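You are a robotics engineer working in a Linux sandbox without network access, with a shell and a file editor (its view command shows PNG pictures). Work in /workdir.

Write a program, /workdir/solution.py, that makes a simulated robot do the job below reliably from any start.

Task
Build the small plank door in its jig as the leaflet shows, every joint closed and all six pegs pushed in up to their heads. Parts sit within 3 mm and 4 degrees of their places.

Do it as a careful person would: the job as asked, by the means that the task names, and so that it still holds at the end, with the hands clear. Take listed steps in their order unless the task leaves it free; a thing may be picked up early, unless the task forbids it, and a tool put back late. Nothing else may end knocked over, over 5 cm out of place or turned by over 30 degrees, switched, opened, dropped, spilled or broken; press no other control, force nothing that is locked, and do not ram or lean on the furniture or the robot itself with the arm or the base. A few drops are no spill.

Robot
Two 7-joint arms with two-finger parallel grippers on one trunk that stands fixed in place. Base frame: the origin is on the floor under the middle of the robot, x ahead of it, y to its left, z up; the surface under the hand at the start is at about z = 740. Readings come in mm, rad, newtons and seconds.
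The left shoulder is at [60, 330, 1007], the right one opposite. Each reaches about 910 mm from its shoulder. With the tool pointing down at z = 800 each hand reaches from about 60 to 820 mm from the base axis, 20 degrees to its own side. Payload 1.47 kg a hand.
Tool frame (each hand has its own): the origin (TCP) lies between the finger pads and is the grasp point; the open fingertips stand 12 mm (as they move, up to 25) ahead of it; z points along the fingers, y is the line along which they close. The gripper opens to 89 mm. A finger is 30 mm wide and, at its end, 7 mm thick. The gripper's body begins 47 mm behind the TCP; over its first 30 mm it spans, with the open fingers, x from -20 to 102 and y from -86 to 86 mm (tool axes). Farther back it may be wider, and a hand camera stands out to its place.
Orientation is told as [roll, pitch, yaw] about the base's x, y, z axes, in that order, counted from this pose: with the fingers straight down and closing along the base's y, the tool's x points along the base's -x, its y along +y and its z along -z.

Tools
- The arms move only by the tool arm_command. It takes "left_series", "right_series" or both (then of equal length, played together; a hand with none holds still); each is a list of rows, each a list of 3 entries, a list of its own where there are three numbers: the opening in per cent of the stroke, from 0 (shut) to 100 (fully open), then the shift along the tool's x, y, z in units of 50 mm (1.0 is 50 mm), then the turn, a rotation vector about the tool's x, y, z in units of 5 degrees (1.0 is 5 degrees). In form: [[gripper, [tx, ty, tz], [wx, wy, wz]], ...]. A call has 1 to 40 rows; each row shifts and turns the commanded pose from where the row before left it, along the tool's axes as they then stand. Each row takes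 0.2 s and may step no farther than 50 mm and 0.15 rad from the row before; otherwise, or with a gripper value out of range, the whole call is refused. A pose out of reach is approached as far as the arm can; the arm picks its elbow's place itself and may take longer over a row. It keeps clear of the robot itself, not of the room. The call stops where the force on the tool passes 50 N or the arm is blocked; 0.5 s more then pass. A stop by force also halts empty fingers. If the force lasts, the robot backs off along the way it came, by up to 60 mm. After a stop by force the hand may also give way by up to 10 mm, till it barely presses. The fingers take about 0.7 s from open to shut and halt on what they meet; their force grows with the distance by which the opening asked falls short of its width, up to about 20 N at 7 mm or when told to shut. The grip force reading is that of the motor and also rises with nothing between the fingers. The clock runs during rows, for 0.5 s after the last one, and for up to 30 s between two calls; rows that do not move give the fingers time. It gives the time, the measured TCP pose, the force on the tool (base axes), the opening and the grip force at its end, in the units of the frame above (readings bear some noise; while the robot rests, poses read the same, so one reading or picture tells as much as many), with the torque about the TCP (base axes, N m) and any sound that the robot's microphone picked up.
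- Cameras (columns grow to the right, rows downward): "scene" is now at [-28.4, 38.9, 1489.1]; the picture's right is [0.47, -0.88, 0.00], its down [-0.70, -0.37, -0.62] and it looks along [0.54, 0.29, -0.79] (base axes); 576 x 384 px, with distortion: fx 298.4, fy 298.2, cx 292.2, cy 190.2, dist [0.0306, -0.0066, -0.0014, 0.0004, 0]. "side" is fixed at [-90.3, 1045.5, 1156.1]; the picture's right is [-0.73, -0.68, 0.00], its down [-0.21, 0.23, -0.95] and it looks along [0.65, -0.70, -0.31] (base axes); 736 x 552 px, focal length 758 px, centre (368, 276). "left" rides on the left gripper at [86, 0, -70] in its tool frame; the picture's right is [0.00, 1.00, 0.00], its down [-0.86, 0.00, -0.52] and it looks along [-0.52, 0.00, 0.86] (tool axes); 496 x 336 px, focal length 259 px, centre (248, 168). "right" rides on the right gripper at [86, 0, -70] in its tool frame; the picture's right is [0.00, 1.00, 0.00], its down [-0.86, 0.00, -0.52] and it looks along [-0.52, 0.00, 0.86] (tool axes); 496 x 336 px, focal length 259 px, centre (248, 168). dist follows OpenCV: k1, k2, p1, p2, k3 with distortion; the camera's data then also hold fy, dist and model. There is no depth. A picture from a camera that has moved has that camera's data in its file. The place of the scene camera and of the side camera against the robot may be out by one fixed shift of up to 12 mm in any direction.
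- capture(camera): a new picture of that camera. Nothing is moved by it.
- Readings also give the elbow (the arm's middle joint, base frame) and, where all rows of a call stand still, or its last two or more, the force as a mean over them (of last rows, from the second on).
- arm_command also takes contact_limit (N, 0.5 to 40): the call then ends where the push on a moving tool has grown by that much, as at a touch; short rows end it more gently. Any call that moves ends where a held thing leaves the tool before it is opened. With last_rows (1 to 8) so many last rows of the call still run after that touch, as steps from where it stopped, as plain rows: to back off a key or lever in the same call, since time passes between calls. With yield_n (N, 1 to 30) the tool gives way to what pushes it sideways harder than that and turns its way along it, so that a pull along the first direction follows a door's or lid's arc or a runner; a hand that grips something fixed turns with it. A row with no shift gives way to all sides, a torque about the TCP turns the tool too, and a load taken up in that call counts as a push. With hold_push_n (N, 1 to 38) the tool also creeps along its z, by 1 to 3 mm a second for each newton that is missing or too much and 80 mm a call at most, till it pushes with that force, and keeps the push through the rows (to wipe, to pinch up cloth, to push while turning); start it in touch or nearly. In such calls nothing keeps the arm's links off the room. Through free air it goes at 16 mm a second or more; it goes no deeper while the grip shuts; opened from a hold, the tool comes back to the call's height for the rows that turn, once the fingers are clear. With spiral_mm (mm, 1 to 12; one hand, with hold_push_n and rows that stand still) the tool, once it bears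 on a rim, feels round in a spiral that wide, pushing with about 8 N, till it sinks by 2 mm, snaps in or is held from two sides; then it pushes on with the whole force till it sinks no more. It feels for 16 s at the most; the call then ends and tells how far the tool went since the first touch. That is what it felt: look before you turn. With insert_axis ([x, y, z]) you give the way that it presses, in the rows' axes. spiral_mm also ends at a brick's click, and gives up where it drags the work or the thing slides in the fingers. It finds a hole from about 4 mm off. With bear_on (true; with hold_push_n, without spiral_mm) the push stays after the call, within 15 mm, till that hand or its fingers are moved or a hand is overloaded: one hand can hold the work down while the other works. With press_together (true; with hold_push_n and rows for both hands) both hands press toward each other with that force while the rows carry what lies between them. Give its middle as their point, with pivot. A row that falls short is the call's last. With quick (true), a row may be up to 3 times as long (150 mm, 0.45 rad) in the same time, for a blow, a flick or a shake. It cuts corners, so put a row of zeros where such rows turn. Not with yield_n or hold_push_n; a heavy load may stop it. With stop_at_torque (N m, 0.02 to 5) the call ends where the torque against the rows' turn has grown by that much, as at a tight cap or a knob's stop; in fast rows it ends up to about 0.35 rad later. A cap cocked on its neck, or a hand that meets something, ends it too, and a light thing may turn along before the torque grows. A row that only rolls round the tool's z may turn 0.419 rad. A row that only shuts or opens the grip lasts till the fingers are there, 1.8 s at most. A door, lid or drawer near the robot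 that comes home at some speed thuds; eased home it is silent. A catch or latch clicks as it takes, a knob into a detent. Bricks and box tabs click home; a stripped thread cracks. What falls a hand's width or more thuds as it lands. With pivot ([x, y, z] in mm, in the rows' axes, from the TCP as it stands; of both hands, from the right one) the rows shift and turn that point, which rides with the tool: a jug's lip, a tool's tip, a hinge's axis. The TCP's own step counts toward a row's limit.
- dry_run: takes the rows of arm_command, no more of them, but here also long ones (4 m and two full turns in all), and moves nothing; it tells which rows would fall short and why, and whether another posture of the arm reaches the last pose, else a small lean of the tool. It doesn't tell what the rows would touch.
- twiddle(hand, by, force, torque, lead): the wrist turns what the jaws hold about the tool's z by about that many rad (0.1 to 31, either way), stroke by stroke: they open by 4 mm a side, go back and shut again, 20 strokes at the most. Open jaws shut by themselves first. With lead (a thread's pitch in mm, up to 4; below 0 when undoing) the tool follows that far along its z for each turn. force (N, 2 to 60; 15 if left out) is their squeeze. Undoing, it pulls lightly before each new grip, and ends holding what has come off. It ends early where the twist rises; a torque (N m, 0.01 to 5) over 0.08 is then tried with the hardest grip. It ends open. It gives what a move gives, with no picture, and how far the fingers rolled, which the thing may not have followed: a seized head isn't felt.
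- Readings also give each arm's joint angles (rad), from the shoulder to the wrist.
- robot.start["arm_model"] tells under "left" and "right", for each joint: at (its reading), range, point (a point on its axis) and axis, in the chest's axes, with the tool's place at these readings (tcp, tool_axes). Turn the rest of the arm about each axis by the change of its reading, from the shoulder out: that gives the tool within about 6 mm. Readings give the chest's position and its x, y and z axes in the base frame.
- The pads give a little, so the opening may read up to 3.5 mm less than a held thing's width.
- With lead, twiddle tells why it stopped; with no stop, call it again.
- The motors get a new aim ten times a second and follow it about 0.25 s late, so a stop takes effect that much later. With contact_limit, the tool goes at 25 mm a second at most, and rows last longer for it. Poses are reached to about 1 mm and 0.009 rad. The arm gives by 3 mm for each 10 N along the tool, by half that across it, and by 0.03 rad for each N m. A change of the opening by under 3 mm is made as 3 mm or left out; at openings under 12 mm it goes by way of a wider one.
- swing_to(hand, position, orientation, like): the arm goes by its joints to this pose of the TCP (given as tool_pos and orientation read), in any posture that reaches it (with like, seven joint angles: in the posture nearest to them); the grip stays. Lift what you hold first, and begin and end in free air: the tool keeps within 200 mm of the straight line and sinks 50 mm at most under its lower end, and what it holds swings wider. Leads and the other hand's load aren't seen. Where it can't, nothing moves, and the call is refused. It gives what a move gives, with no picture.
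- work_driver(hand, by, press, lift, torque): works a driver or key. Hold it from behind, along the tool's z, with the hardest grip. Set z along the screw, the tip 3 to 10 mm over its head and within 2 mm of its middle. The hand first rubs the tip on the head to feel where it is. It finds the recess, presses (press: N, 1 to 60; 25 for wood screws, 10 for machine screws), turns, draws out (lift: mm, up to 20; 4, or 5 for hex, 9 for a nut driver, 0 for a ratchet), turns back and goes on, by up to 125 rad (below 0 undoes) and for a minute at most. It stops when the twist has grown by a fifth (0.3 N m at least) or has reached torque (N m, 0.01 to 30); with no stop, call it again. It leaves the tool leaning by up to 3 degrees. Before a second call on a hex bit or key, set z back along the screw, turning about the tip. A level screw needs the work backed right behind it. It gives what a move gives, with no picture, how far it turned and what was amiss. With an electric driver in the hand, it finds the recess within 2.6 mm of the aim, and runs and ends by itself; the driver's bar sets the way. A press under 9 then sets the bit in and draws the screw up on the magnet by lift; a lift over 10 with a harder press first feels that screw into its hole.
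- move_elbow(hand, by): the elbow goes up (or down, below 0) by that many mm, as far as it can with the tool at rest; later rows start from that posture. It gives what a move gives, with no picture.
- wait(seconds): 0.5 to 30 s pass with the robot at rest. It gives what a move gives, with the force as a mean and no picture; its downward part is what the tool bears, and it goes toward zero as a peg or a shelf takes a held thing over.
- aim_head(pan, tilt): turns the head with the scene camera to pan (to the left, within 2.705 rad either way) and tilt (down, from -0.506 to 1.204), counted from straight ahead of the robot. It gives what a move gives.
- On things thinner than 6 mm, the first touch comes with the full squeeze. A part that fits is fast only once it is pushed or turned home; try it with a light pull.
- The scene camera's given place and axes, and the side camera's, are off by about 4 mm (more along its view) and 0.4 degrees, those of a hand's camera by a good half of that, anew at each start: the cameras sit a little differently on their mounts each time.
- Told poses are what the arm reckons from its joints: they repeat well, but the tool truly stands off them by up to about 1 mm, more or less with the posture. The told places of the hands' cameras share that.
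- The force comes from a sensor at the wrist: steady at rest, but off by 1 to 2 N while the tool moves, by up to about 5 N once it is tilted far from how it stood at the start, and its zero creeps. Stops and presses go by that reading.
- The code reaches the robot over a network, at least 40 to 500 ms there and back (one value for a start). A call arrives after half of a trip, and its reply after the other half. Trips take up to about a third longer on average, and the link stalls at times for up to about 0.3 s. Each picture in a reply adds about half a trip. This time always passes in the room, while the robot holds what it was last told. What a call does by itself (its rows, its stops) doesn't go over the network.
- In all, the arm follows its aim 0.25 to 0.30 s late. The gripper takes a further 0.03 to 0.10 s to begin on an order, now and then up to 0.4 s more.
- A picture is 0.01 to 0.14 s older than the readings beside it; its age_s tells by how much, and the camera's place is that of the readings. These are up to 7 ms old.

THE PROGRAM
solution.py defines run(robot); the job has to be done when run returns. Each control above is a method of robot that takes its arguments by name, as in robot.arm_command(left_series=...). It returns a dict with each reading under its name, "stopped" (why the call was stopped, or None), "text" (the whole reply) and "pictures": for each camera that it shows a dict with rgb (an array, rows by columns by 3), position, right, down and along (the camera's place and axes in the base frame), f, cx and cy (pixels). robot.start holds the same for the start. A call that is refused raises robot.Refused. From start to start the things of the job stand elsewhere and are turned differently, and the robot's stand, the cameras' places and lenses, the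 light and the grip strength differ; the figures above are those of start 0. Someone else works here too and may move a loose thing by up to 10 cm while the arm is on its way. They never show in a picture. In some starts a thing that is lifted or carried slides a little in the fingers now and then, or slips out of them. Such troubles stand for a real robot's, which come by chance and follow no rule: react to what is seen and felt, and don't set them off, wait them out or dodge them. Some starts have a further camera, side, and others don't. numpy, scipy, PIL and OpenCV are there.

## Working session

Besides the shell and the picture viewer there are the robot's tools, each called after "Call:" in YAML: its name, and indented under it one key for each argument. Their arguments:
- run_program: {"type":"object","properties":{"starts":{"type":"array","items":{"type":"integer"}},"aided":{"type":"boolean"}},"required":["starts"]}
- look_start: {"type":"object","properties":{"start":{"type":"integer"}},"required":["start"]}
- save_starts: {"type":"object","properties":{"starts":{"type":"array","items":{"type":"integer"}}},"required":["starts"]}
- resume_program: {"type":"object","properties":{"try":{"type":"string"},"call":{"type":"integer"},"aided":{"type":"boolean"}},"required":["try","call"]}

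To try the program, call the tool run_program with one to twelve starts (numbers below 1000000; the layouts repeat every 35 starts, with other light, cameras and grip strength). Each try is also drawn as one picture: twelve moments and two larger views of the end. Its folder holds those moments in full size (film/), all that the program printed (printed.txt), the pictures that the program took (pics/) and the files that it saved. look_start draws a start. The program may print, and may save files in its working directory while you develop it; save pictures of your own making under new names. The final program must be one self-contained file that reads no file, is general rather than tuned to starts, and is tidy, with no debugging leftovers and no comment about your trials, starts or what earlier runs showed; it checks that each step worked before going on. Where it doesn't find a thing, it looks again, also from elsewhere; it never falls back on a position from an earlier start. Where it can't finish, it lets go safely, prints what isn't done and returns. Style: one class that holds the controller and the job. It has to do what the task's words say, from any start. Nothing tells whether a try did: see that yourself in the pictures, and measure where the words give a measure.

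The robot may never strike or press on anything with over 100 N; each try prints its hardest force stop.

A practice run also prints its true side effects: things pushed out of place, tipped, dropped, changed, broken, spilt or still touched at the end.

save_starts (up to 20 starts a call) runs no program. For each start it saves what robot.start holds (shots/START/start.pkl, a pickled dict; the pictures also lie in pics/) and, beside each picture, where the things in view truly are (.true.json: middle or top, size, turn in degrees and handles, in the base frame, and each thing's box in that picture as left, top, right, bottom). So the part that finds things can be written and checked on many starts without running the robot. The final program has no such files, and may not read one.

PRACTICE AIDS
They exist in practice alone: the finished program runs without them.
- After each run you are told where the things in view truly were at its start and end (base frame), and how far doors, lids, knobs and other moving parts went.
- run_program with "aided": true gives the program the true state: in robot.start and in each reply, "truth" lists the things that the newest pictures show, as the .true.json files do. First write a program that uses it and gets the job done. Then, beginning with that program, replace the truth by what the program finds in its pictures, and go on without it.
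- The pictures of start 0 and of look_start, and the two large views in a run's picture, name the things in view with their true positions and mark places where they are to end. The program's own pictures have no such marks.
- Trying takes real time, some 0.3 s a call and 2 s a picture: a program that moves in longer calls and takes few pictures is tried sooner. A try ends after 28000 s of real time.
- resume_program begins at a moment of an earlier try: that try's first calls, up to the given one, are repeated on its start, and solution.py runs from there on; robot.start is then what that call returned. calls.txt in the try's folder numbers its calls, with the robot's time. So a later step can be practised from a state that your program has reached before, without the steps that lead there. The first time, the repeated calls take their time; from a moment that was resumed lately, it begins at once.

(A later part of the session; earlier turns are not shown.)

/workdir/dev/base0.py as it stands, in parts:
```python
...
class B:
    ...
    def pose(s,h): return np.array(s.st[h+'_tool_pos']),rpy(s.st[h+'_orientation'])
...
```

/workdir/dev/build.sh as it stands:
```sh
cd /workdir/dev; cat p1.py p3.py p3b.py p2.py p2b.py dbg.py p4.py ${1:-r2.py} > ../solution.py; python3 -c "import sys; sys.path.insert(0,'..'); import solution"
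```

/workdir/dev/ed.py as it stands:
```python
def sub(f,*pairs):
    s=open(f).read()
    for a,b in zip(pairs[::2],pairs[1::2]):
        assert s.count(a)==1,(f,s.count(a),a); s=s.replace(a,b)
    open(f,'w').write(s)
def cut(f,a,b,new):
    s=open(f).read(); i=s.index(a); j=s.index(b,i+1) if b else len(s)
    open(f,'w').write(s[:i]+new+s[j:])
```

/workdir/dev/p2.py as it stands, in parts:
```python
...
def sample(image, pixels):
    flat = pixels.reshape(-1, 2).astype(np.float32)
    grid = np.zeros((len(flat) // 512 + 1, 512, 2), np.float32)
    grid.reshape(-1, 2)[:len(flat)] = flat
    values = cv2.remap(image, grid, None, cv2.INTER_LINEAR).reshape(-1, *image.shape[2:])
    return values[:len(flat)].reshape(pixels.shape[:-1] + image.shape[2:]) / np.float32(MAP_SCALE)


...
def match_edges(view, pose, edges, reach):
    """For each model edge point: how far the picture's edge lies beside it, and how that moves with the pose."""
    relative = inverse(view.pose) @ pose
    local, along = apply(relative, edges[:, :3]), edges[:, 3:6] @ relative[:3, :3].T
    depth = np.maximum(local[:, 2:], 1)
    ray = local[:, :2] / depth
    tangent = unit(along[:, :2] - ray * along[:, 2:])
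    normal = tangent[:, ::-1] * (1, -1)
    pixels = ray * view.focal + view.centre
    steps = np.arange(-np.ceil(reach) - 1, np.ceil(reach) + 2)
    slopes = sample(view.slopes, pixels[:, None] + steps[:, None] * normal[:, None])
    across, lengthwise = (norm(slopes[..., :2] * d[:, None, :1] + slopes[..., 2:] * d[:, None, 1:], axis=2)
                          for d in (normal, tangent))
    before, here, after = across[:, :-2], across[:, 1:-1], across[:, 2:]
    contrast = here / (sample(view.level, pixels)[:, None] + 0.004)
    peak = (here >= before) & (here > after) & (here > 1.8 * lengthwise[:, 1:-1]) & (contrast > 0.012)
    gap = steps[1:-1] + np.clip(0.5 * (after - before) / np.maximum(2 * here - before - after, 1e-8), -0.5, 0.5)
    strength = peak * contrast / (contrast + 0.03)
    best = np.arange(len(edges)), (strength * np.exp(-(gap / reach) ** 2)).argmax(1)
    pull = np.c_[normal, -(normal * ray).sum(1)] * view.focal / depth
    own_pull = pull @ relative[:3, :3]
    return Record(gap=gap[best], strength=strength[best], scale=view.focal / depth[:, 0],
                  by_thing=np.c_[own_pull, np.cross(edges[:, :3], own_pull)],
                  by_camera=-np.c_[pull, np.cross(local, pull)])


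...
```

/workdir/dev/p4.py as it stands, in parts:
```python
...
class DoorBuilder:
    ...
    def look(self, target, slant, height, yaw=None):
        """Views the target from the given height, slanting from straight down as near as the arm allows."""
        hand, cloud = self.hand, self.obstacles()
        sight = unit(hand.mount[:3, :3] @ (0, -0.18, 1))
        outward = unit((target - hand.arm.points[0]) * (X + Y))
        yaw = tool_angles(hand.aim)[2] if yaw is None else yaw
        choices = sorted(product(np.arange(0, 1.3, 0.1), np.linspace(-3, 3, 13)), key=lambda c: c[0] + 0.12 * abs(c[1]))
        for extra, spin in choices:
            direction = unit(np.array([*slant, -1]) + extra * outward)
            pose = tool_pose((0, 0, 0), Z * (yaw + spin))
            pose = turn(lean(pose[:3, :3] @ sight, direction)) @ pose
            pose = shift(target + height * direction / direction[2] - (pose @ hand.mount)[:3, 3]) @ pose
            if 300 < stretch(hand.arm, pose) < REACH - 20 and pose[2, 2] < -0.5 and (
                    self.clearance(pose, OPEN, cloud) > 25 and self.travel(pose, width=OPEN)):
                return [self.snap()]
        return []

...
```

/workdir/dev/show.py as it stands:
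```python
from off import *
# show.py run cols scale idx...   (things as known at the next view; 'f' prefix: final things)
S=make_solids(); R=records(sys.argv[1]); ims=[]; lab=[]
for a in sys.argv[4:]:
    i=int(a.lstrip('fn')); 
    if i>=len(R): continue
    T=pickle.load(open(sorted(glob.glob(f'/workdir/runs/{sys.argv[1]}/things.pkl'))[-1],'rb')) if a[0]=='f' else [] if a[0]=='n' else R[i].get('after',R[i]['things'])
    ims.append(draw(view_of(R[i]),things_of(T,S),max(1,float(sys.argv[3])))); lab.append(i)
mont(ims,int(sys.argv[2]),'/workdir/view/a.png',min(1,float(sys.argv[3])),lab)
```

```bash
cd /workdir; grep -v "   move\|   view\|   swing\|   text\|unseen" runs/012_start5/log.txt | tail -n +12 | cut -c1-200 | grep -v "track" ; echo; grep -v "   move\|   view\|   swing\|   text\|unseen" runs/012_start5/log.txt | tail -22 | cut -c1-200; echo; grep -v "   view\|   swing\|unseen\|   text" runs/012_start28/log.txt | tail -32 | cut -c1-220; grep "   text" runs/012_start*/log.txt | cut -d' ' -f3- | sed 's/^ *[0-9]* *text//' | cut -c1-60 | sort | uniq -c | sort -rn | head
```

```text
  136   find stile 0.74 [467.9  372.11 760.35]
  140   find middle rail 0.62 [769.98 705.34 760.96]
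  143   find end rail 0.77 [313.73 596.27 750.7 ]
  148   find end rail 0.72 [633.23 698.46 754.05]
  149 missing [] mount [-2.37  2.7  -4.88 -1.34  3.46  1.16]
  149 CHECKPOINT 51 view 20
  170 PLAN stile at [468. 372. 760.] -> [572. 340. 790.] cost -1.5 ease 0.70 w 22/36 pick [  0.   0. -77.] home [-0.  0. 90.] short 0 grip [0. 0. 8.] n41
  217   probe 24 [0. 0.] True level 16.4
  223   home level 1.4 short 0
  234   inspect [-0.42  0.72  0.79 -0.   -0.08 -0.1 ]
  234 CHECKPOINT 80 view 29
  245 PLAN middle rail at [769. 706. 761.] -> [572. 340. 870.] cost -0.4 ease 0.70 w 50/64 pick [  16.  -37. -156.] home [ -0. -40.  -0.] short 0 grip [-3.  1. 48.] n47
  290   probe 39 [0. 0.] True level 29.6
  297   home level -0.2 short 0
  308   inspect [ 0.07  0.28 -1.03 -0.1   0.17 -0.46]
  308 CHECKPOINT 108 view 38
  335 PLAN end rail at [633. 698. 754.] -> [572. 175. 870.] cost 0.6 ease 0.99 w 40/47 pick [-17. -38. 171.] home [ -0. -50.  -0.] short 0 grip [-22.   1.  37.] n48
  371   probe 39 [0. 0.] True level 29.0
  381   home level -0.1 short 0
  394   inspect [ 0.    0.11 -0.28  0.23 -0.08  0.05]
  394 CHECKPOINT 137 view 47
  417 PLAN end rail at [315. 596. 751.] -> [572. 505. 870.] cost 0.1 ease 1.00 w 40/47 pick [-69.  11.  82.] home [  0.  20. 180.] short 0 grip [17.  0. 44.] n33
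  458   probe 39 [0. 0.] True level 30.5
  465   home level -1.2 short 0
  477   inspect [-0.08 -0.83  0.4   0.01  0.16 -0.63]
  477 CHECKPOINT 168 view 56
  499 PLAN board at [512.  20. 781.] -> [572. 255. 836.] cost -0.6 ease 1.00 w 8/22 pick [-10.   0.  90.] home [ 10.  -0. -90.] short 20 grip [-1. 18. 42.] n46
  536   probe 166 [0. 0.] True level 159.6
  547   probe 127 [0. 0.] True level 120.0
  563   home level 20.6 short 20
  588   inspect [-0.94  0.27  2.63  0.04 -1.55  0.02]
  606   pressed -0.16677019652968283
  622   inspect [-1.64  0.33  2.55  0.03 -1.59 -0.13]
  622 CHECKPOINT 215 view 68
  635 PLAN board at [552.  19. 782.] -> [572. 425. 836.] cost -0.6 ease 1.00 w 8/22 pick [-10.  -0.  90.] home [-10.  -0.  90.] short 20 grip [  0. -17.  43.] n31
  654   probe 166 [0. 0.] True level 159.1
  660   probe 127 [0. 0.] True level 120.0
  670   home level 21.4 short 20
  679   inspect [0.58 0.19 0.35 0.   0.   0.48]
  679 CHECKPOINT 248 view 78
  685 PLAN board at [592.  21. 782.] -> [572. 255. 902.] cost -1.6 ease 1.00 w 8/22 pick [  0.  -0. -90.] home [ -0.  -0. -90.] short 0 grip [ -1. -22.  19.] n25
  703   probe 100 [0. 0.] True level 92.3
  710   probe 61 [0. 0.] True level 53.8
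  717   home level 0.5 short 0
  728   inspect [-0.24  0.09  1.13  0.34 -0.42 -0.02]
  728 CHECKPOINT 281 view 88
  737 PLAN board at [632.  19. 782.] -> [572. 425. 902.] cost -1.6 ease 1.00 w 8/22 pick [  0.  -0. -90.] home [ -0.   0. -90.] short 0 grip [  0. -22.  19.] n30
  754   probe 100 [0. 0.] True level 92.3
  760   probe 61 [0. 0.] True level 53.3
  766   home level 1.0 short 0
  776   inspect [ 0.29  0.49 -0.15 -0.01 -0.11  0.05]
  776 CHECKPOINT 320 view 98
  791    REFUSED [-0.4  -0.22  0.46  1.79 -0.21  1.79  0.86] [ 0.79  0.24  1.86  1.72 -0.27  2.38 -1.42] it found no way there; nothing moved
  791    REFUSED [-0.4  -0.22  0.46  1.79 -0.21  1.79  0.86] [ 2.29 -0.25  0.    1.7   0.    1.65  0.  ] it found no way there; nothing moved
  795 SETBACK the arm didn't get to its goal
  795 CHECKPOINT 327 view 99
  816 SETBACK the arm didn't get to its goal
  816 cpu 131.209971364 calls 334

  728   track end rail 231 [0.65] [572.5  173.62 869.73] [ 0.72 -0.78 -0.52  0.03  0.15  0.07]
  728   track board 58 [0.68 0.63 0.44 0.23 0.25 0.23 0.15 0.33 0.35 0.43] [571.88 254.07 902.96] [ 0.71 -0.45  0.35  0.34 -0.42 -0.11]
  728   inspect [-0.24  0.09  1.13  0.34 -0.42 -0.02]
  728 CHECKPOINT 281 view 88
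  737   track board 65 [0.7] [631.88  19.25 781.76] [ 0.02 -1.14  0.42  0.04  0.07 -0.04]
  737 PLAN board at [632.  19. 782.] -> [572. 425. 902.] cost -1.6 ease 1.00 w 8/22 pick [  0.  -0. -90.] home [ -0.   0. -90.] short 0 grip [  0. -22.  19.] n30
  739   track board 46 [0.66] [631.73  19.08 781.75] [-0.15 -0.17 -0.    0.04 -0.04  0.11]
  742   track board 30 [0.69] [632.03  19.08 781.81] [ 0.3  -0.    0.05  0.03  0.07 -0.16]
  754   probe 100 [0. 0.] True level 92.3
  760   probe 61 [0. 0.] True level 53.3
  766   home level 1.0 short 0
  776   track middle rail 246 [0.65] [572.27 339.35 869.83] [-0.04 -0.24 -0.15 -0.05  0.51 -0.11]
  776   track end rail 183 [0.64] [572.95 504.47 869.83] [-0.52 -0.   -0.04  0.   -0.05  0.81]
  776   track board 91 [0.64 0.59 0.41 0.29 0.27 0.2  0.14 0.39 0.36 0.41] [573.19 424.89 901.72] [ 0.95  0.39 -0.25 -0.01 -0.11 -0.07]
  776   inspect [ 0.29  0.49 -0.15 -0.01 -0.11  0.05]
  776 CHECKPOINT 320 view 98
  791    REFUSED [-0.4  -0.22  0.46  1.79 -0.21  1.79  0.86] [ 0.79  0.24  1.86  1.72 -0.27  2.38 -1.42] it found no way there; nothing moved
  791    REFUSED [-0.4  -0.22  0.46  1.79 -0.21  1.79  0.86] [ 2.29 -0.25  0.    1.7   0.    1.65  0.  ] it found no way there; nothing moved
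  795 SETBACK the arm didn't get to its goal
  795 CHECKPOINT 327 view 99
  816 SETBACK the arm didn't get to its goal
  816 cpu 131.209971364 calls 334

  528    move [547.47 339.55 884.05] miss [1.43 0.34 3.11 0.29 0.42 0.11] F [ 1.4 -0.5 -0.2] [0.05 0.16 0.08] 64.1  
  530    move [547.47 339.55 958.05] miss [-1.02  0.97  0.05 -0.12 -0.09 -0.21] F [ 1.3 -0.2 -0.3] [0.01 0.13 0.04] 64.1 {'contact_limit': 15} 
  532    move [ 539.2   387.96 1030.84] miss [-0.91  1.11 -0.26 -0.09  0.21 -0.04] F [ 1.5 -0.3  0.1] [ 0.03  0.23 -0.05] 88.8  
  535    move [ 539.51  287.97 1029.81] miss [-0.01  0.86  0.18  0.1   0.14 -0.03] F [ 0.9 -0.2  0. ] [0.01 0.13 0.06] 88.8  
  535   track stile 542 [0.86] [571.2  339.62 791.88] [-0.02 -0.16  0.64 -0.22 -0.   -0.06]
  536   track middle rail 346 [0.69 0.63 0.51 0.49 0.46 0.43 0.44 0.4  0.36 0.3 ] [572.01 339.06 870.74] [ 0.76 -0.64 -0.5   0.07 -0.04 -0.02]
  536   inspect [ 0.78 -0.56 -1.14  0.07 -0.04 -0.02]
  536 CHECKPOINT 162 view 55
  543    move [ 489.45  357.87 1131.35] miss [-0.55  1.04  0.28  0.1   0.03 -0.07] F [ 1.2 -0.1  0.1] [-0.01  0.17  0.07] 88.8  
  548    move [343.54 633.67 910.86] miss [-0.24  0.47  0.05 -0.12 -0.1  -0.16] F [ 1.4 -0.2  0.2] [0.02 0.21 0.02] 88.8  
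  552    move [471.97 600.84 864.77] miss [-0.34 -0.04  0.15  0.09  0.11 -0.19] F [ 1.2 -0.1  1.4] [-0.05  0.01  0.01] 88.8  
  553   track end rail 324 [0.76 0.78] [362.18 627.68 751.06] [  0.59  -0.21  -1.89 179.01   0.03  -0.01]
  553   track peg 52 [0.53 0.36 0.26] [420.22 602.27 767.1 ] [ 0.03  1.15 -1.52 -0.97 -0.29  0.5 ]
  553   track peg 52 [0.47 0.36 0.27 0.54] [420.36 641.04 765.53] [ 0.11  1.92 -3.1  -7.15  2.52  3.5 ]
  553   track peg 71 [0.55 0.41 0.3 ] [420.41 678.05 766.78] [ 0.1   0.94 -1.86 -3.67  0.08 -0.25]
  555 PLAN end rail at [362. 628. 751.] -> [572. 504. 871.] cost 1.0 ease 0.73 w 40/47 pick [-20.   0. -92.] home [ -0. -70. 180.] short 0 grip [-26.   1.  29.] n32
  559    move [ 256.67  588.5  1131.35] miss [ 0.4   0.74  0.37  0.13  0.14 -0.11] F [ 1.8 -0.3  1.2] [-0.02  0.1   0.01] 88.8  
  564    move [362.99 655.85 836.65] miss [-0.39  0.1  -0.33  0.04  0.06  0.04] F [ 1.8 -0.7  0.8] [ 0.12  0.27 -0.08] 70.0  
  565   track end rail 109 [0.8] [362.26 627.65 751.31] [-0.25  0.08  0.03  0.02 -0.24 -0.  ]
  566    move [362.99 655.85 836.65] miss [-0.22  0.2  -0.18  0.04 -0.06  0.04] F [ 1.7 -0.8  0.7] [ 0.13  0.26 -0.08] 46.8  
  570    move [363.09 655.93 776.78] miss [-0.48 -0.2   0.09  0.05 -0.29  0.05] F [ 2.  -0.3  0.9] [ 0.11  0.26 -0.07] 46.8 {'contact_limit': 8} 
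  571   track end rail 92 [0.48 0.57] [362.2  627.59 752.27] [-0.96 -0.06  0.06  0.1   0.1   0.17]
  573    move [363.09 655.93 776.78] miss [-0.44  0.    0.18  0.05 -0.29  0.05] F [ 1.9 -0.5  1. ] [ 0.11  0.28 -0.08] 40.0  
  575    move [363.09 655.93 776.78] miss [-0.44  0.    0.18  0.05 -0.29  0.05] F [ 1.9 -0.4  0.9] [ 0.08  0.28 -0.08] 40.0 {'contact_limit': 25} 
  579    move [363.09 655.93 851.78] miss [-0.65  0.3  -1.01  0.05 -0.29  0.05] F [ 1.6 -0.4  0.2] [ 0.09  0.24 -0.07] 40.0 {'contact_limit': 25} 
  580   track end rail 85 [0.59] [362.15 626.99 826.06] [ 0.11  0.16  0.39  0.14 -0.   -0.05]
  586    move [546.95 504.92 970.05] miss [ 0.3   1.28 -0.48  0.04  0.    0.23] F [ 1.1  0.2 -0.3] [-0.01  0.11  0.02] 40.0  
  588   track end rail 85 [0.49 0.52] [569.44 504.92 941.85] [-2.43  0.89 -1.43 -0.54 -1.1  -0.48]
  590    move [548.86 505.74 944.2 ] miss [ 0.75  0.66  0.34 -0.05  0.19  0.31] F [ 1.4  0.  -0.4] [0.   0.11 0.03] 40.0 {'contact_limit': 8} 
  592   track end rail 82 [0.43 0.44] [568.96 505.38 915.71] [-1.91 -0.17  0.49 -0.04 -1.86  0.16]
  592 SETBACK the end rail isn't in the fingers as it should be
  592 cpu 129.860612841 calls 183
     23  left joints allow a turn about the tool's z of: [5.411, -1.
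     19  left joints allow a turn about the tool's z of: [2.269, -4.
     16  left joints allow a turn about the tool's z of: [5.585, -1.
     15  left joints allow a turn about the tool's z of: [5.236, -1.
     15  left joints allow a turn about the tool's z of: [2.618, -4.
     14  left joints allow a turn about the tool's z of: [1.222, -5.
     12  left joints allow a turn about the tool's z of: [4.712, -1.
     12  left joints allow a turn about the tool's z of: [1.047, -5.
     12  left joints allow a turn about the tool's z of: [0.873, -5.
     10  left joints allow a turn about the tool's z of: [4.887, -1.
```

View /workdir/runs/012_start5/film.png

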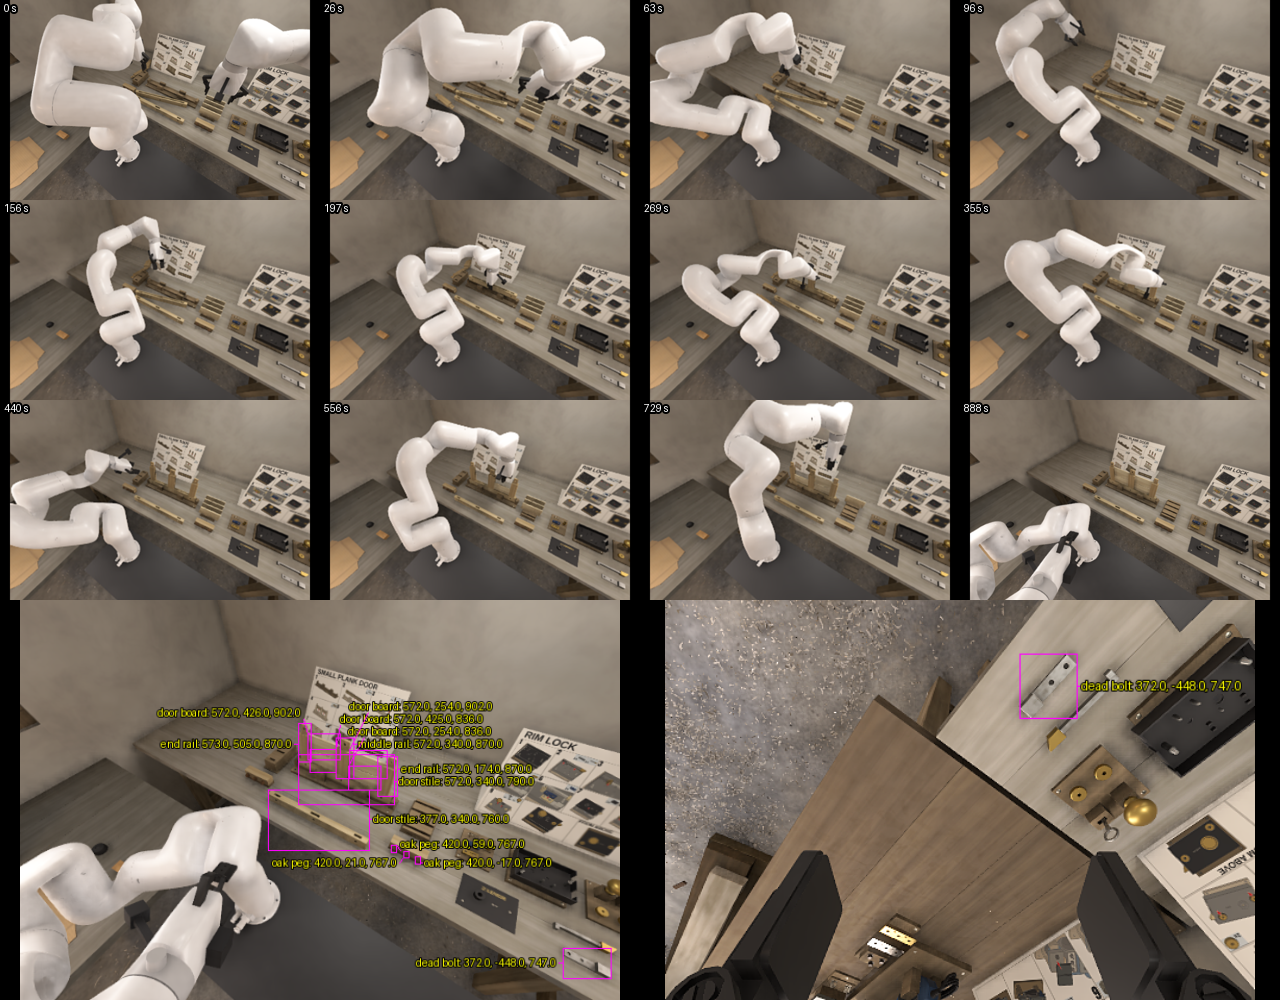

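```bash
cd /workdir; grep -v "   text\|unseen" runs/012_start5/log.txt | tail -24 | cut -c1-240; grep "   text" runs/012_start5/log.txt | tail -3 | cut -c1-400; grep -h "   text" runs/012_start*/log.txt | sed 's/^ *[0-9]* *text//' | tr '|' '\n' | sed 's/[-0-9.]\+/N/g' | cut -c1-120 | sort | uniq -c | sort -rn | head -20; echo; grep -v "   move\|   view\|   swing\|   text\|unseen" runs/012_start28/log.txt | sed -n '28,80p' | cut -c1-170; grep SOUND runs/012*/log.txt
```

```text
  776    view 97
  776   track middle rail 246 [0.65] [572.27 339.35 869.83] [-0.04 -0.24 -0.15 -0.05  0.51 -0.11]
  776   track end rail 183 [0.64] [572.95 504.47 869.83] [-0.52 -0.   -0.04  0.   -0.05  0.81]
  776   track board 91 [0.64 0.59 0.41 0.29 0.27 0.2  0.14 0.39 0.36 0.41] [573.19 424.89 901.72] [ 0.95  0.39 -0.25 -0.01 -0.11 -0.07]
  776   inspect [ 0.29  0.49 -0.15 -0.01 -0.11  0.05]
  776 CHECKPOINT 320 view 98
  788    move [448.3  291.21 972.58] miss [ 0.61 -0.46 -0.07  0.1   0.02 -0.  ] F [ 0.5  0.2 -0.9] [0.   0.11 0.03] 89.0  
  788    view 98
  790    move [ 413.87  351.97 1129.85] miss [-0.    0.02 -0.71  0.1   0.02 -0.  ] F [ 0.7 -0.2 -0.8] [0.05 0.12 0.03] 89.0  
  791    REFUSED [-0.4  -0.22  0.46  1.79 -0.21  1.79  0.86] [ 0.79  0.24  1.86  1.72 -0.27  2.38 -1.42] it found no way there; nothing moved
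  791    REFUSED [-0.4  -0.22  0.46  1.79 -0.21  1.79  0.86] [ 2.29 -0.25  0.    1.7   0.    1.65  0.  ] it found no way there; nothing moved
  794    move [  52.44  309.99 1129.85] miss [-0.54  0.31 -0.21 -0.29  0.01  0.11] F [0.1 0.5 0.9] [-0.09  0.11 -0.04] 89.0  
  795    move [  22.32  306.5  1033.16] miss [  9.36 -10.87  15.26   0.     0.05   0.26] F [0.4 0.2 0.9] [-0.05  0.15 -0.01] 89.0  
  795 SETBACK the arm didn't get to its goal
  795 CHECKPOINT 327 view 99
  807    move [-150.07  160.83 1129.85] miss [-0.26  0.88 -0.52  0.    0.   -0.  ] F [-0.1  0.5  0.3] [-0.06  0.04 -0.05] 89.0  
  809    swing [ 1.   -0.26 -0.71  1.76 -0.42  1.92  1.2 ] [ 0.99 -0.25 -0.7   1.76 -0.42  1.92  1.21]
  810    move [452.65 288.12 970.33] miss [-0.14  0.28 -0.07 -0.06 -0.05  0.15] F [ 0.8  0.5 -0.9] [-0.02  0.14  0.06] 89.0  
  810    view 99
  812    move [ 407.85  353.65 1129.85] miss [-0.05 -0.02 -0.38 -0.   -0.11  0.17] F [ 0.8  0.3 -0.9] [0.   0.16 0.05] 89.0  
  814    swing [-2.68  1.42 -2.09  1.8   0.06  2.27  2.82] [-2.59  1.24 -2.    1.8   0.02  2.26  3.01]
  816    move [   2.74  284.88 1001.67] miss [ -3.5  -22.78  13.36   0.04   0.    -0.07] F [0.  0.4 0.9] [-0.07  0.12 -0.04] 89.0  
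  816 SETBACK the arm didn't get to its goal
  816 cpu 131.209971364 calls 334
  810    text left joints allow a turn about the tool's z of: [4.189, -1.745]
  812    text left joints allow a turn about the tool's z of: [5.061, -1.92]
  816    text left hand out of reach, approached as far as the arm can: row 12 (row 12: the arm would meet the robot's body; short by 27.0 mm and 0.0 rad) | left joints allow a turn about the tool's z of: [0.524, -0.175]
    321  left joints allow a turn about the tool's z of: [N, N]
      2  right joints allow a turn about the tool's z of: [N, N]
      2  left hand out of reach, approached as far as the arm can: row N (row N: the arm would meet the robot's body; short by N
      1  stopped in row N (left hand): the force on the tool changed by as much as was asked; the commanded pose now lies on the
      1  left joints allow a turn about the tool's z of: [N, N] 

  232   probe 24 [0. 0.] True level 16.9
  237   home level -1.2 short 0
  249   track stile 502 [0.91 0.49 0.42 0.4  0.38 0.3 ] [570.93 340.01 791.2 ] [-0.52  1.09 -0.16 -0.06  0.03 -0.05]
  249   inspect [-0.52  1.09 -0.16 -0.06  0.03 -0.05]
  249 CHECKPOINT 73 view 29
  275   track middle rail 373 [0.78] [668.92 546.99 753.93] [ 0.7  -0.36  0.58 -0.14  0.31 -0.45]
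  288 PLAN middle rail at [669. 547. 754.] -> [571. 339. 871.] cost 0.6 ease 0.50 w 50/64 pick [  33.  -18. -120.] home [ -0. -50.  -0.] short 0 grip [-18.   1.  -5.] n52
  307   track middle rail 72 [0.79] [669.96 546.16 754.05] [-0.11  1.31  0.21  0.11  0.09 -0.06]
  311   track middle rail 61 [0.69] [669.88 546.15 754.37] [-0.31 -0.06  0.06 -0.15  0.08  0.01]
  319   track middle rail 46 [0.7] [670.12 546.23 828.78] [ 0.79  0.11 -0.09  0.01  1.48 -0.  ]
  325    REFUSED [-1.13 -0.41  0.64  2.13 -0.16  0.8   0.67] [-1.93  0.61  2.07  2.18 -1.15  0.54 -2.37] it found no way there; nothing moved
  328    REFUSED [-0.02 -0.25  0.01  1.7   0.    1.65 -0.01] [-1.93  0.61  2.07  2.18 -1.15  0.54 -2.37] it found no way there; nothing moved
  328 SETBACK there is no way to the place of the middle rail
  330   track middle rail 46 [0.67] [ 438.92  335.21 1167.11] [ 0.64  0.09 -0.03  0.02  0.25 -0.01]
  341   track middle rail 46 [0.71] [382.51 879.09 782.66] [-0.51 -0.05 -0.08 -0.08 -0.33  0.01]
  344   track middle rail 46 [0.69] [382.28 879.32 758.95] [-0.15  0.02  0.04 -0.02 -0.04  0.01]
  347   home level -1.2 short 0
  349 CHECKPOINT 101 view 37
  361   track end rail 321 [0.72 0.79] [602.98 788.11 751.64] [   0.44   -0.13    0.39 -179.02   -0.34   -0.07]
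  365 PLAN end rail at [603. 788. 752.] -> [571. 174. 871.] cost -0.1 ease 0.95 w 40/54 pick [-21. -56. 159.] home [ -0. -30.  -0.] short 0 grip [-19.   1.  21.] n39
  377   track end rail 65 [0.75] [602.96 788.93 751.41] [ 0.24 -0.76  0.31 -0.06 -0.12  0.05]
  383   track end rail 65 [0.69] [602.9  789.13 751.31] [ 0.1  -0.16  0.12  0.09  0.01  0.01]
  391   track end rail 47 [0.68] [601.07 790.64 825.25] [ 0.78  0.07  1.67  0.01  1.81 -0.01]
  401   track end rail 45 [0.7] [571.24 176.28 941.46] [ 0.8   0.08 -0.4   0.01  0.34 -0.01]
  405   track end rail 45 [0.66] [570.53 176.39 917.82] [ 0.53  0.01 -0.1  -0.02  0.49 -0.01]
  405   track stile 165 [0.82] [571.25 339.75 791.47] [ 0.32 -0.26  0.27  0.02  0.05 -0.04]
  409   probe 39 [0. 0.] True level 33.2
  417   home level 0.0 short 0
  427   track stile 485 [0.86] [571.45 339.63 791.4 ] [ 0.2  -0.12 -0.07  0.32 -0.01  0.22]
  427   track end rail 306 [0.71 0.66 0.51 0.5  0.45 0.41 0.4  0.39 0.32 0.3 ] [571.94 174.98 870.47] [ 1.29  0.22 -1.1   0.05  0.09 -0.12]
  427   inspect [ 0.45  0.44 -0.12  0.05  0.09 -0.12]
  427 CHECKPOINT 130 view 46
  453   track middle rail 356 [0.81] [382.29 880.27 751.31] [ 1.04 -0.32 -0.94 -0.22  0.1  -0.11]
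  462 PLAN middle rail at [382. 880. 751.] -> [571. 339. 871.] cost 0.0 ease 0.70 w 50/64 pick [ 60.   0. -90.] home [ -0. -30.  -0.] short 0 grip [-17.   1.  10.] n55
  478   track middle rail 66 [0.79] [382.26 880.38 751.4 ] [-0.09 -0.03 -0.11 -0.04  0.06 -0.  ]
  482   track middle rail 64 [0.73] [382.16 880.61 751.49] [-0.08 -0.1  -0.23 -0.12  0.08 -0.01]
  489   track middle rail 46 [0.74] [382.86 881.41 824.18] [ 1.83  0.21 -0.45  0.2   1.56 -0.02]
  505   track middle rail 47 [0.26 0.64] [574.68 338.92 933.68] [ 3.15  0.04 -6.51 -0.35  3.73  0.4 ]
  509   track middle rail 48 [0.71] [571.28 338.81 915.7 ] [ 0.19  0.06 -0.11  0.1  -0.07 -0.02]
  509   track stile 210 [0.75] [571.22 339.77 791.24] [-0.23  0.14 -0.17 -0.07 -0.   -0.04]
  516   probe 39 [0. 0.] True level 32.3
  525   home level 0.4 short 0
  535   track stile 542 [0.86] [571.2  339.62 791.88] [-0.02 -0.16  0.64 -0.22 -0.   -0.06]
  536   track middle rail 346 [0.69 0.63 0.51 0.49 0.46 0.43 0.44 0.4  0.36 0.3 ] [572.01 339.06 870.74] [ 0.76 -0.64 -0.5   0.07 -0.04 -0.02]
  536   inspect [ 0.78 -0.56 -1.14  0.07 -0.04 -0.02]
  536 CHECKPOINT 162 view 55
  553   track end rail 324 [0.76 0.78] [362.18 627.68 751.06] [  0.59  -0.21  -1.89 179.01   0.03  -0.01]
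  553   track peg 52 [0.53 0.36 0.26] [420.22 602.27 767.1 ] [ 0.03  1.15 -1.52 -0.97 -0.29  0.5 ]
  553   track peg 52 [0.47 0.36 0.27 0.54] [420.36 641.04 765.53] [ 0.11  1.92 -3.1  -7.15  2.52  3.5 ]
  553   track peg 71 [0.55 0.41 0.3 ] [420.41 678.05 766.78] [ 0.1   0.94 -1.86 -3.67  0.08 -0.25]
  555 PLAN end rail at [362. 628. 751.] -> [572. 504. 871.] cost 1.0 ease 0.73 w 40/47 pick [-20.   0. -92.] home [ -0. -70. 180.] short 0 grip [-26.   1.  29.] n32
  565   track end rail 109 [0.8] [362.26 627.65 751.31] [-0.25  0.08  0.03  0.02 -0.24 -0.  ]
  571   track end rail 92 [0.48 0.57] [362.2  627.59 752.27] [-0.96 -0.06  0.06  0.1   0.1   0.17]
```

```bash
cd /workdir/dev; python3 show.py 012_start28 3 1.25 49 51 52 58 59 61 n58 n60 n61
```

```text
(no output)
```

View /workdir/view/a.png

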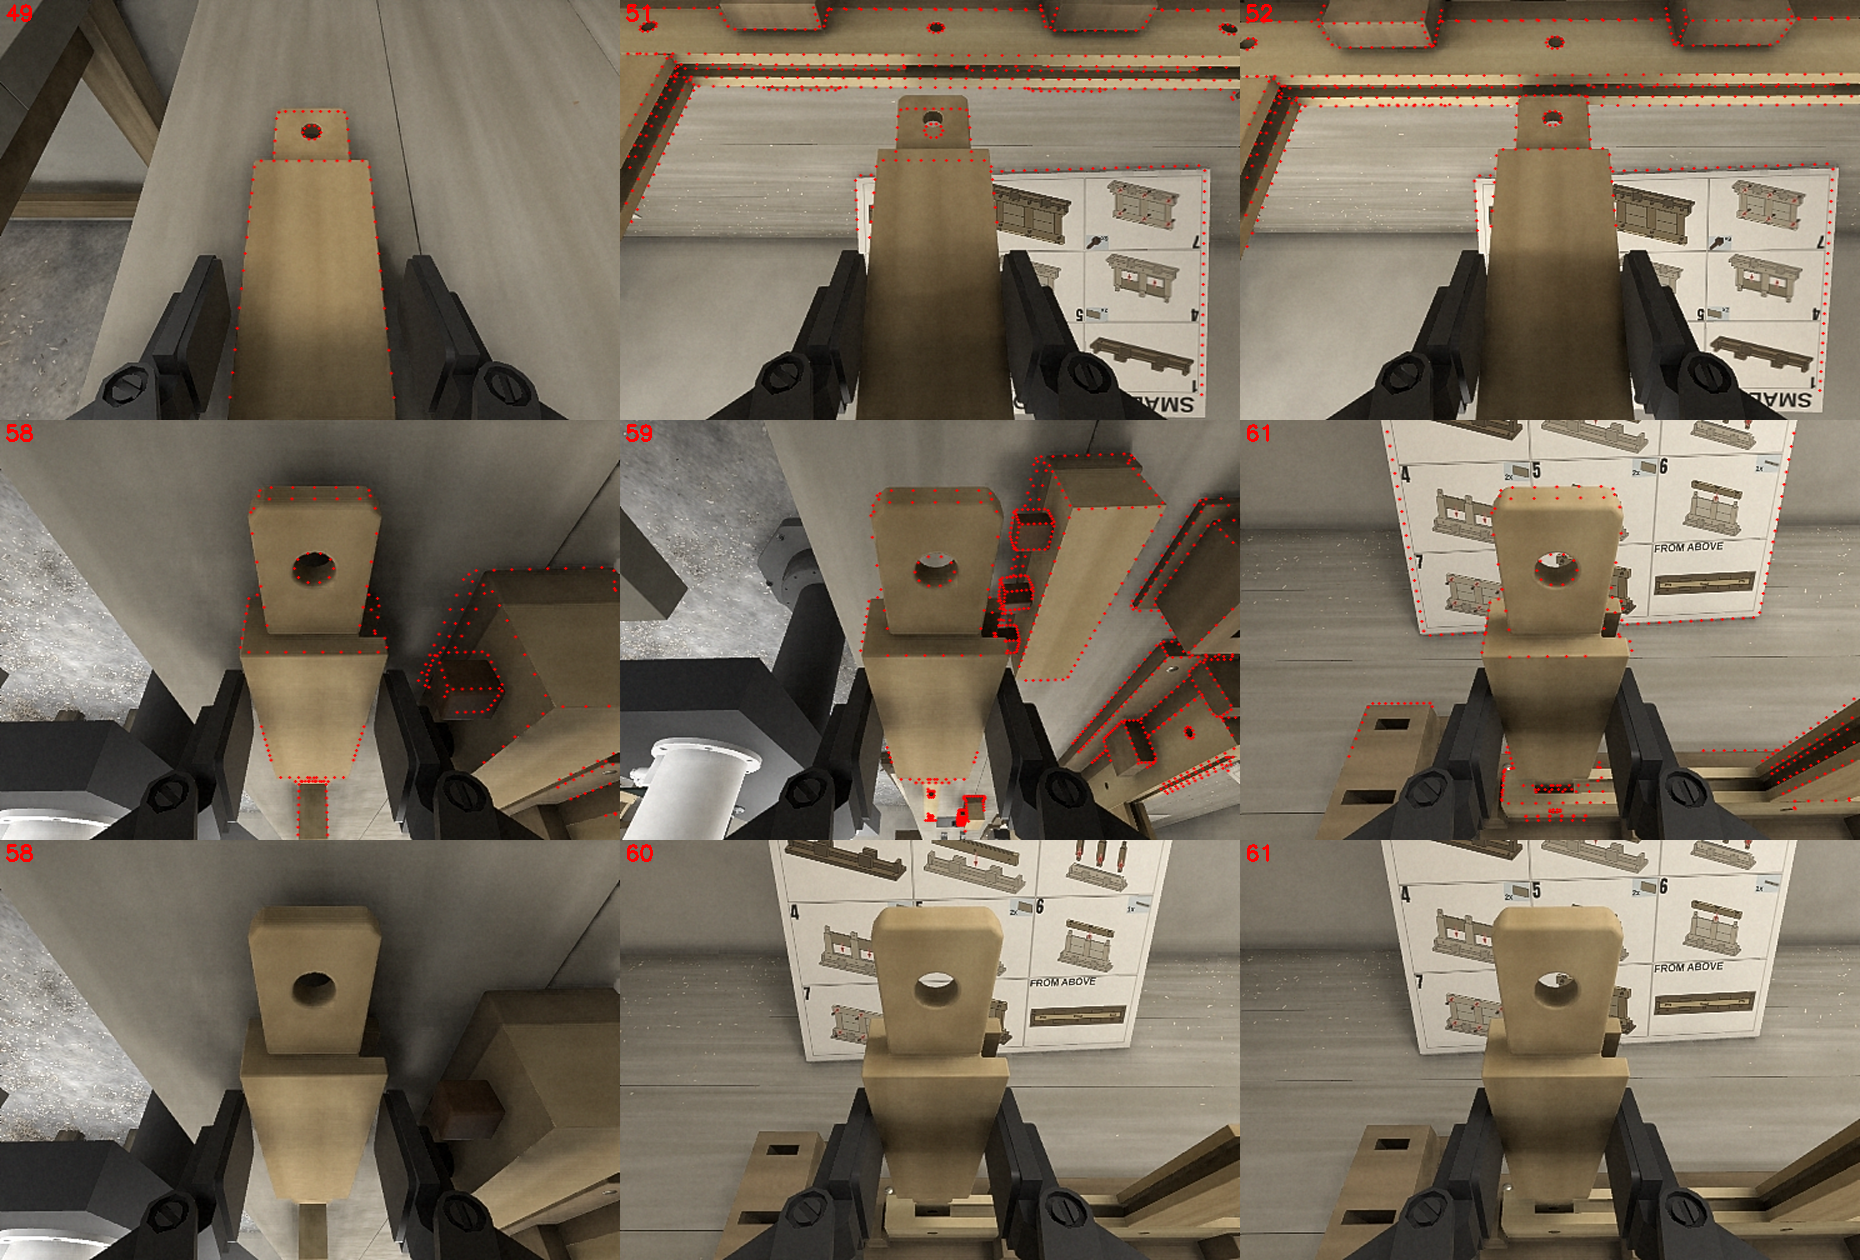

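```bash
cd /workdir/dev; python3 - <<'E'
from ed import *
sub('p2.py','''    slopes = sample(view.slopes, pixels[:, None] + steps[:, None] * normal[:, None])
''','''    stride = np.maximum(0.6 * view.focal / depth, 1)        # close to the lens, pixels are finer than the model
    slopes = sample(view.slopes, pixels[:, None] + steps[:, None] * (stride * normal)[:, None])
''','''* view.focal / depth
    own_pull''','''* view.focal / (depth * stride)
    own_pull''',''' strength=strength[best], scale=view.focal / depth[:, 0],''',''' strength=strength[best],''')
sub('p4.py','''product(np.arange(0, 1.3, 0.1), np.linspace(-3, 3, 13)), key=lambda c: c[0] + 0.12''','''product(np.arange(-0.8, 1.3, 0.1), np.linspace(-3, 3, 13)), key=lambda c: abs(c[0]) + 0.12''',
'''and pose[2, 2] < -0.5 and (''','''and pose[2, 2] < -0.5 and pose[0, 3] > 190 and (''')
E
echo '{"limit": 900, "text": 1, "resume": ["012_start5", 320]}' > conf.json; sh build.sh; sed -n '318,322p' ../runs/012_start5/calls.txt
```

```text
318 825.8 s swing_to
319 828.8 s arm_command
320 828.9 s capture
321 841.2 s arm_command
322 841.2 s capture
```

Call:
resume_program:
  try: "012_start5"
  call: 320

```text
start 5: the program ran to its end; ended at 1049 s after 78 calls; force stops 0; side effects: none; picture: runs/013_start5/film.png
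truly, at the start (base frame, mm): door stile middle [468.0, 372.0, 760.0], turned 103.0 degrees; door stile middle [377.0, 340.0, 760.0], turned -90.0 degrees; end rail middle [314.0, 596.0, 751.0], turned 171.0 degrees; middle rail middle [770.0, 706.0, 761.0], turned 114.0 degrees; end rail middle [633.0, 699.0, 754.0], turned -102.0 degrees; door board middle [512.0, 20.0, 781.0], turned -90.0 degrees; door board middle [552.0, 20.0, 781.0], turned -90.0 degrees; door board middle [592.0, 20.0, 781.0], turned -90.0 degrees; door board middle [632.0, 20.0, 781.0], turned -90.0 degrees; oak peg middle [420.0, 679.0, 767.0], turned -90.0 degrees; oak peg middle [420.0, 641.0, 767.0], turned -90.0 degrees; oak peg middle [420.0, 603.0, 767.0], turned -90.0 degrees; oak peg middle [420.0, 59.0, 767.0], turned -90.0 degrees; oak peg middle [420.0, 21.0, 767.0], turned -90.0 degrees; oak peg middle [420.0, -17.0, 767.0], turned -90.0 degrees; brass lever middle [520.0, -149.0, 759.0], turned -90.0 degrees
truly, at the end (base frame, mm): door stile middle [572.0, 340.0, 790.0], turned -90.0 degrees; door stile middle [572.0, 340.0, 950.0], turned -90.0 degrees; end rail middle [571.0, 505.0, 870.0], turned -89.0 degrees; middle rail middle [572.0, 340.0, 870.0], turned -90.0 degrees; end rail middle [573.0, 174.0, 870.0], turned 90.0 degrees; door board middle [572.0, 254.0, 836.0], turned 91.0 degrees; door board middle [571.0, 425.0, 836.0], turned -90.0 degrees; door board middle [572.0, 254.0, 902.0], turned -90.0 degrees; door board middle [571.0, 425.0, 902.0], turned -90.0 degrees; oak peg middle [420.0, 679.0, 767.0], turned -90.0 degrees; oak peg middle [420.0, 641.0, 767.0], turned -90.0 degrees; oak peg middle [420.0, 603.0, 767.0], turned -90.0 degrees; oak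 peg middle [570.0, 175.0, 786.0], turned -90.0 degrees; oak peg middle [420.0, 21.0, 767.0], turned -90.0 degrees; oak peg middle [420.0, -17.0, 767.0], turned -90.0 degrees; brass lever middle [520.0, -149.0, 759.0], turned -90.0 degrees
```

```bash
cd /workdir; d=$(ls -d runs/013*); echo $d; grep -v "   move\|   view\|   swing\|   text\|unseen" $d/log.txt | cut -c1-190 | head -120
```

```text
runs/013_start5
  500 CHECKPOINT 320 view 0
  517   track stile 329 [0.83 0.56] [377.54 340.06 760.88] [ 0.63 -0.13 -0.4   0.19  0.21 -0.11]
  525 PLAN stile at [378. 340. 761.] -> [572. 340. 950.] cost -0.1 ease 0.18 w 22/36 pick [-20.  -0.  90.] home [-20.   0.  90.] short 0 grip [ 1.  8. 11.] n23
  535   track stile 79 [0.79] [376.95 340.09 760.95] [-0.59 -0.03 -0.08 -0.02  0.06 -0.03]
  539   track stile 57 [0.67] [377.08 340.12 760.97] [ 0.13 -0.03 -0.01 -0.02 -0.01  0.01]
  545   track stile 47 [0.66] [375.77 339.92 834.46] [ 0.09 -0.   -0.1   0.22 -0.    0.05]
  549   track stile 47 [0.62] [ 572.22  339.24 1018.01] [ 0.08  0.06 -0.13 -0.14  0.02  0.04]
  551   track stile 47 [0.63] [572.05 339.68 993.54] [ 0.02 -0.04  0.07 -0.02  0.03  0.04]
  551   track middle rail 26 [0.28 0.35] [572.49 340.58 869.89] [ 0.21  1.23  0.06 -0.17 -0.06 -0.51]
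  556   probe 39 [0. 0.] True level 30.2
  564   home level 1.4 short 0
  573   track end rail 39 [0.7] [572.03 173.48 869.64] [-0.47 -0.15 -0.09 -0.01 -0.07 -0.14]
  573   track middle rail 182 [0.68] [572.04 339.56 868.98] [-0.23  0.2  -0.85 -0.13 -0.14 -0.08]
  573   track end rail 176 [0.68] [572.96 504.61 869.39] [-0.01 -0.14 -0.44 -0.26 -0.    0.06]
  573   track stile 355 [0.81 0.8  0.29 0.3  0.22 0.18 0.15 0.14 0.   0.09] [572.08 339.42 950.04] [-0.68 -0.32 -0.24  0.15  0.23  0.04]
  573   inspect [-0.33  0.32  0.7   0.15 -0.23  0.06]
  573 CHECKPOINT 349 view 9
  581   track peg 96 [0.52 0.44 0.37 0.5 ] [420.36 -17.16 766.79] [ 0.43  1.01 -1.05 -2.45 -0.79  0.01]
  582   track peg 75 [0.46 0.38 0.52 0.41] [420.32  20.94 766.61] [ 0.77  1.13  0.82 27.21 -0.93 -1.03]
  582   track peg 96 [0.53 0.42 0.25 0.58] [420.3   59.12 767.29] [ 0.68 -0.03  0.94 -5.31 -2.44  0.82]
  583 PLAN peg at [420.  21. 767.] -> [569. 175. 787.] cost 1.8 ease 0.46 w 12/26 pick [ -0. -21.  -1.] home [ -0. -20.  -0.] short 0 grip [-37.   1.  15.] n20
  587   track peg 37 [0.35 0.39] [421.23  21.45 766.75] [ 0.91  0.51  0.14 -0.14  0.65  0.9 ]
  587 SETBACK the peg isn't where it was
  587 CHECKPOINT 355 view 12
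  600   track peg 94 [0.55 0.43 0.43] [420.27  20.82 767.34] [-0.03 -0.14  0.72 -2.84 -0.93  0.71]
  600   track peg 92 [0.53 0.45 0.36 0.54] [420.19  58.57 768.13] [-0.08 -0.67  0.75 -2.82 -0.6   0.56]
  607 PLAN peg at [420.  59. 768.] -> [569. 175. 787.] cost 3.5 ease 0.04 w 12/26 pick [  1. -23.   2.] home [ -0. -20.  -0.] short 0 grip [-37.   1.  15.] n19
  611   track peg 37 [0.52] [420.22  58.7  768.16] [ 0.04  0.13  0.06 -0.01  0.01 -0.02]
  614   track peg 37 [0.48] [420.28  58.8  768.29] [ 0.07  0.07  0.14 -0.    0.04 -0.02]
  629   probe 30 [0. 0.] True level 24.7
  635   home level -0.3 short 0
  647   track stile 138 [0.66] [572.06 339.12 790.33] [ 0.75 -1.51  0.15  0.37  0.12  0.66]
  647   track peg 98 [0.44 0.34 0.23 0.22 0.23 0.15 0.19 0.2  0.5 ] [566.67 174.68 785.59] [-0.62 -1.01 -1.89 -1.27 -1.57  0.49]
  647   inspect [-3.26  0.61 -0.98 -1.27 -1.57  0.49]
  661   pressed -0.1524599253619565
  679   track stile 115 [0.66] [571.91 338.9  790.13] [-0.15 -0.22 -0.2  -0.14  0.12  0.04]
  680   track peg 98 [0.35 0.16 0.13 0.18 0.14 0.14 0.13 0.18 0.41] [569.58 174.28 786.47] [ 2.93 -0.45  0.79  1.89 -0.81  0.67]
  680 SETBACK the peg isn't in its place
  680 cpu 41.70060533 calls 398
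```

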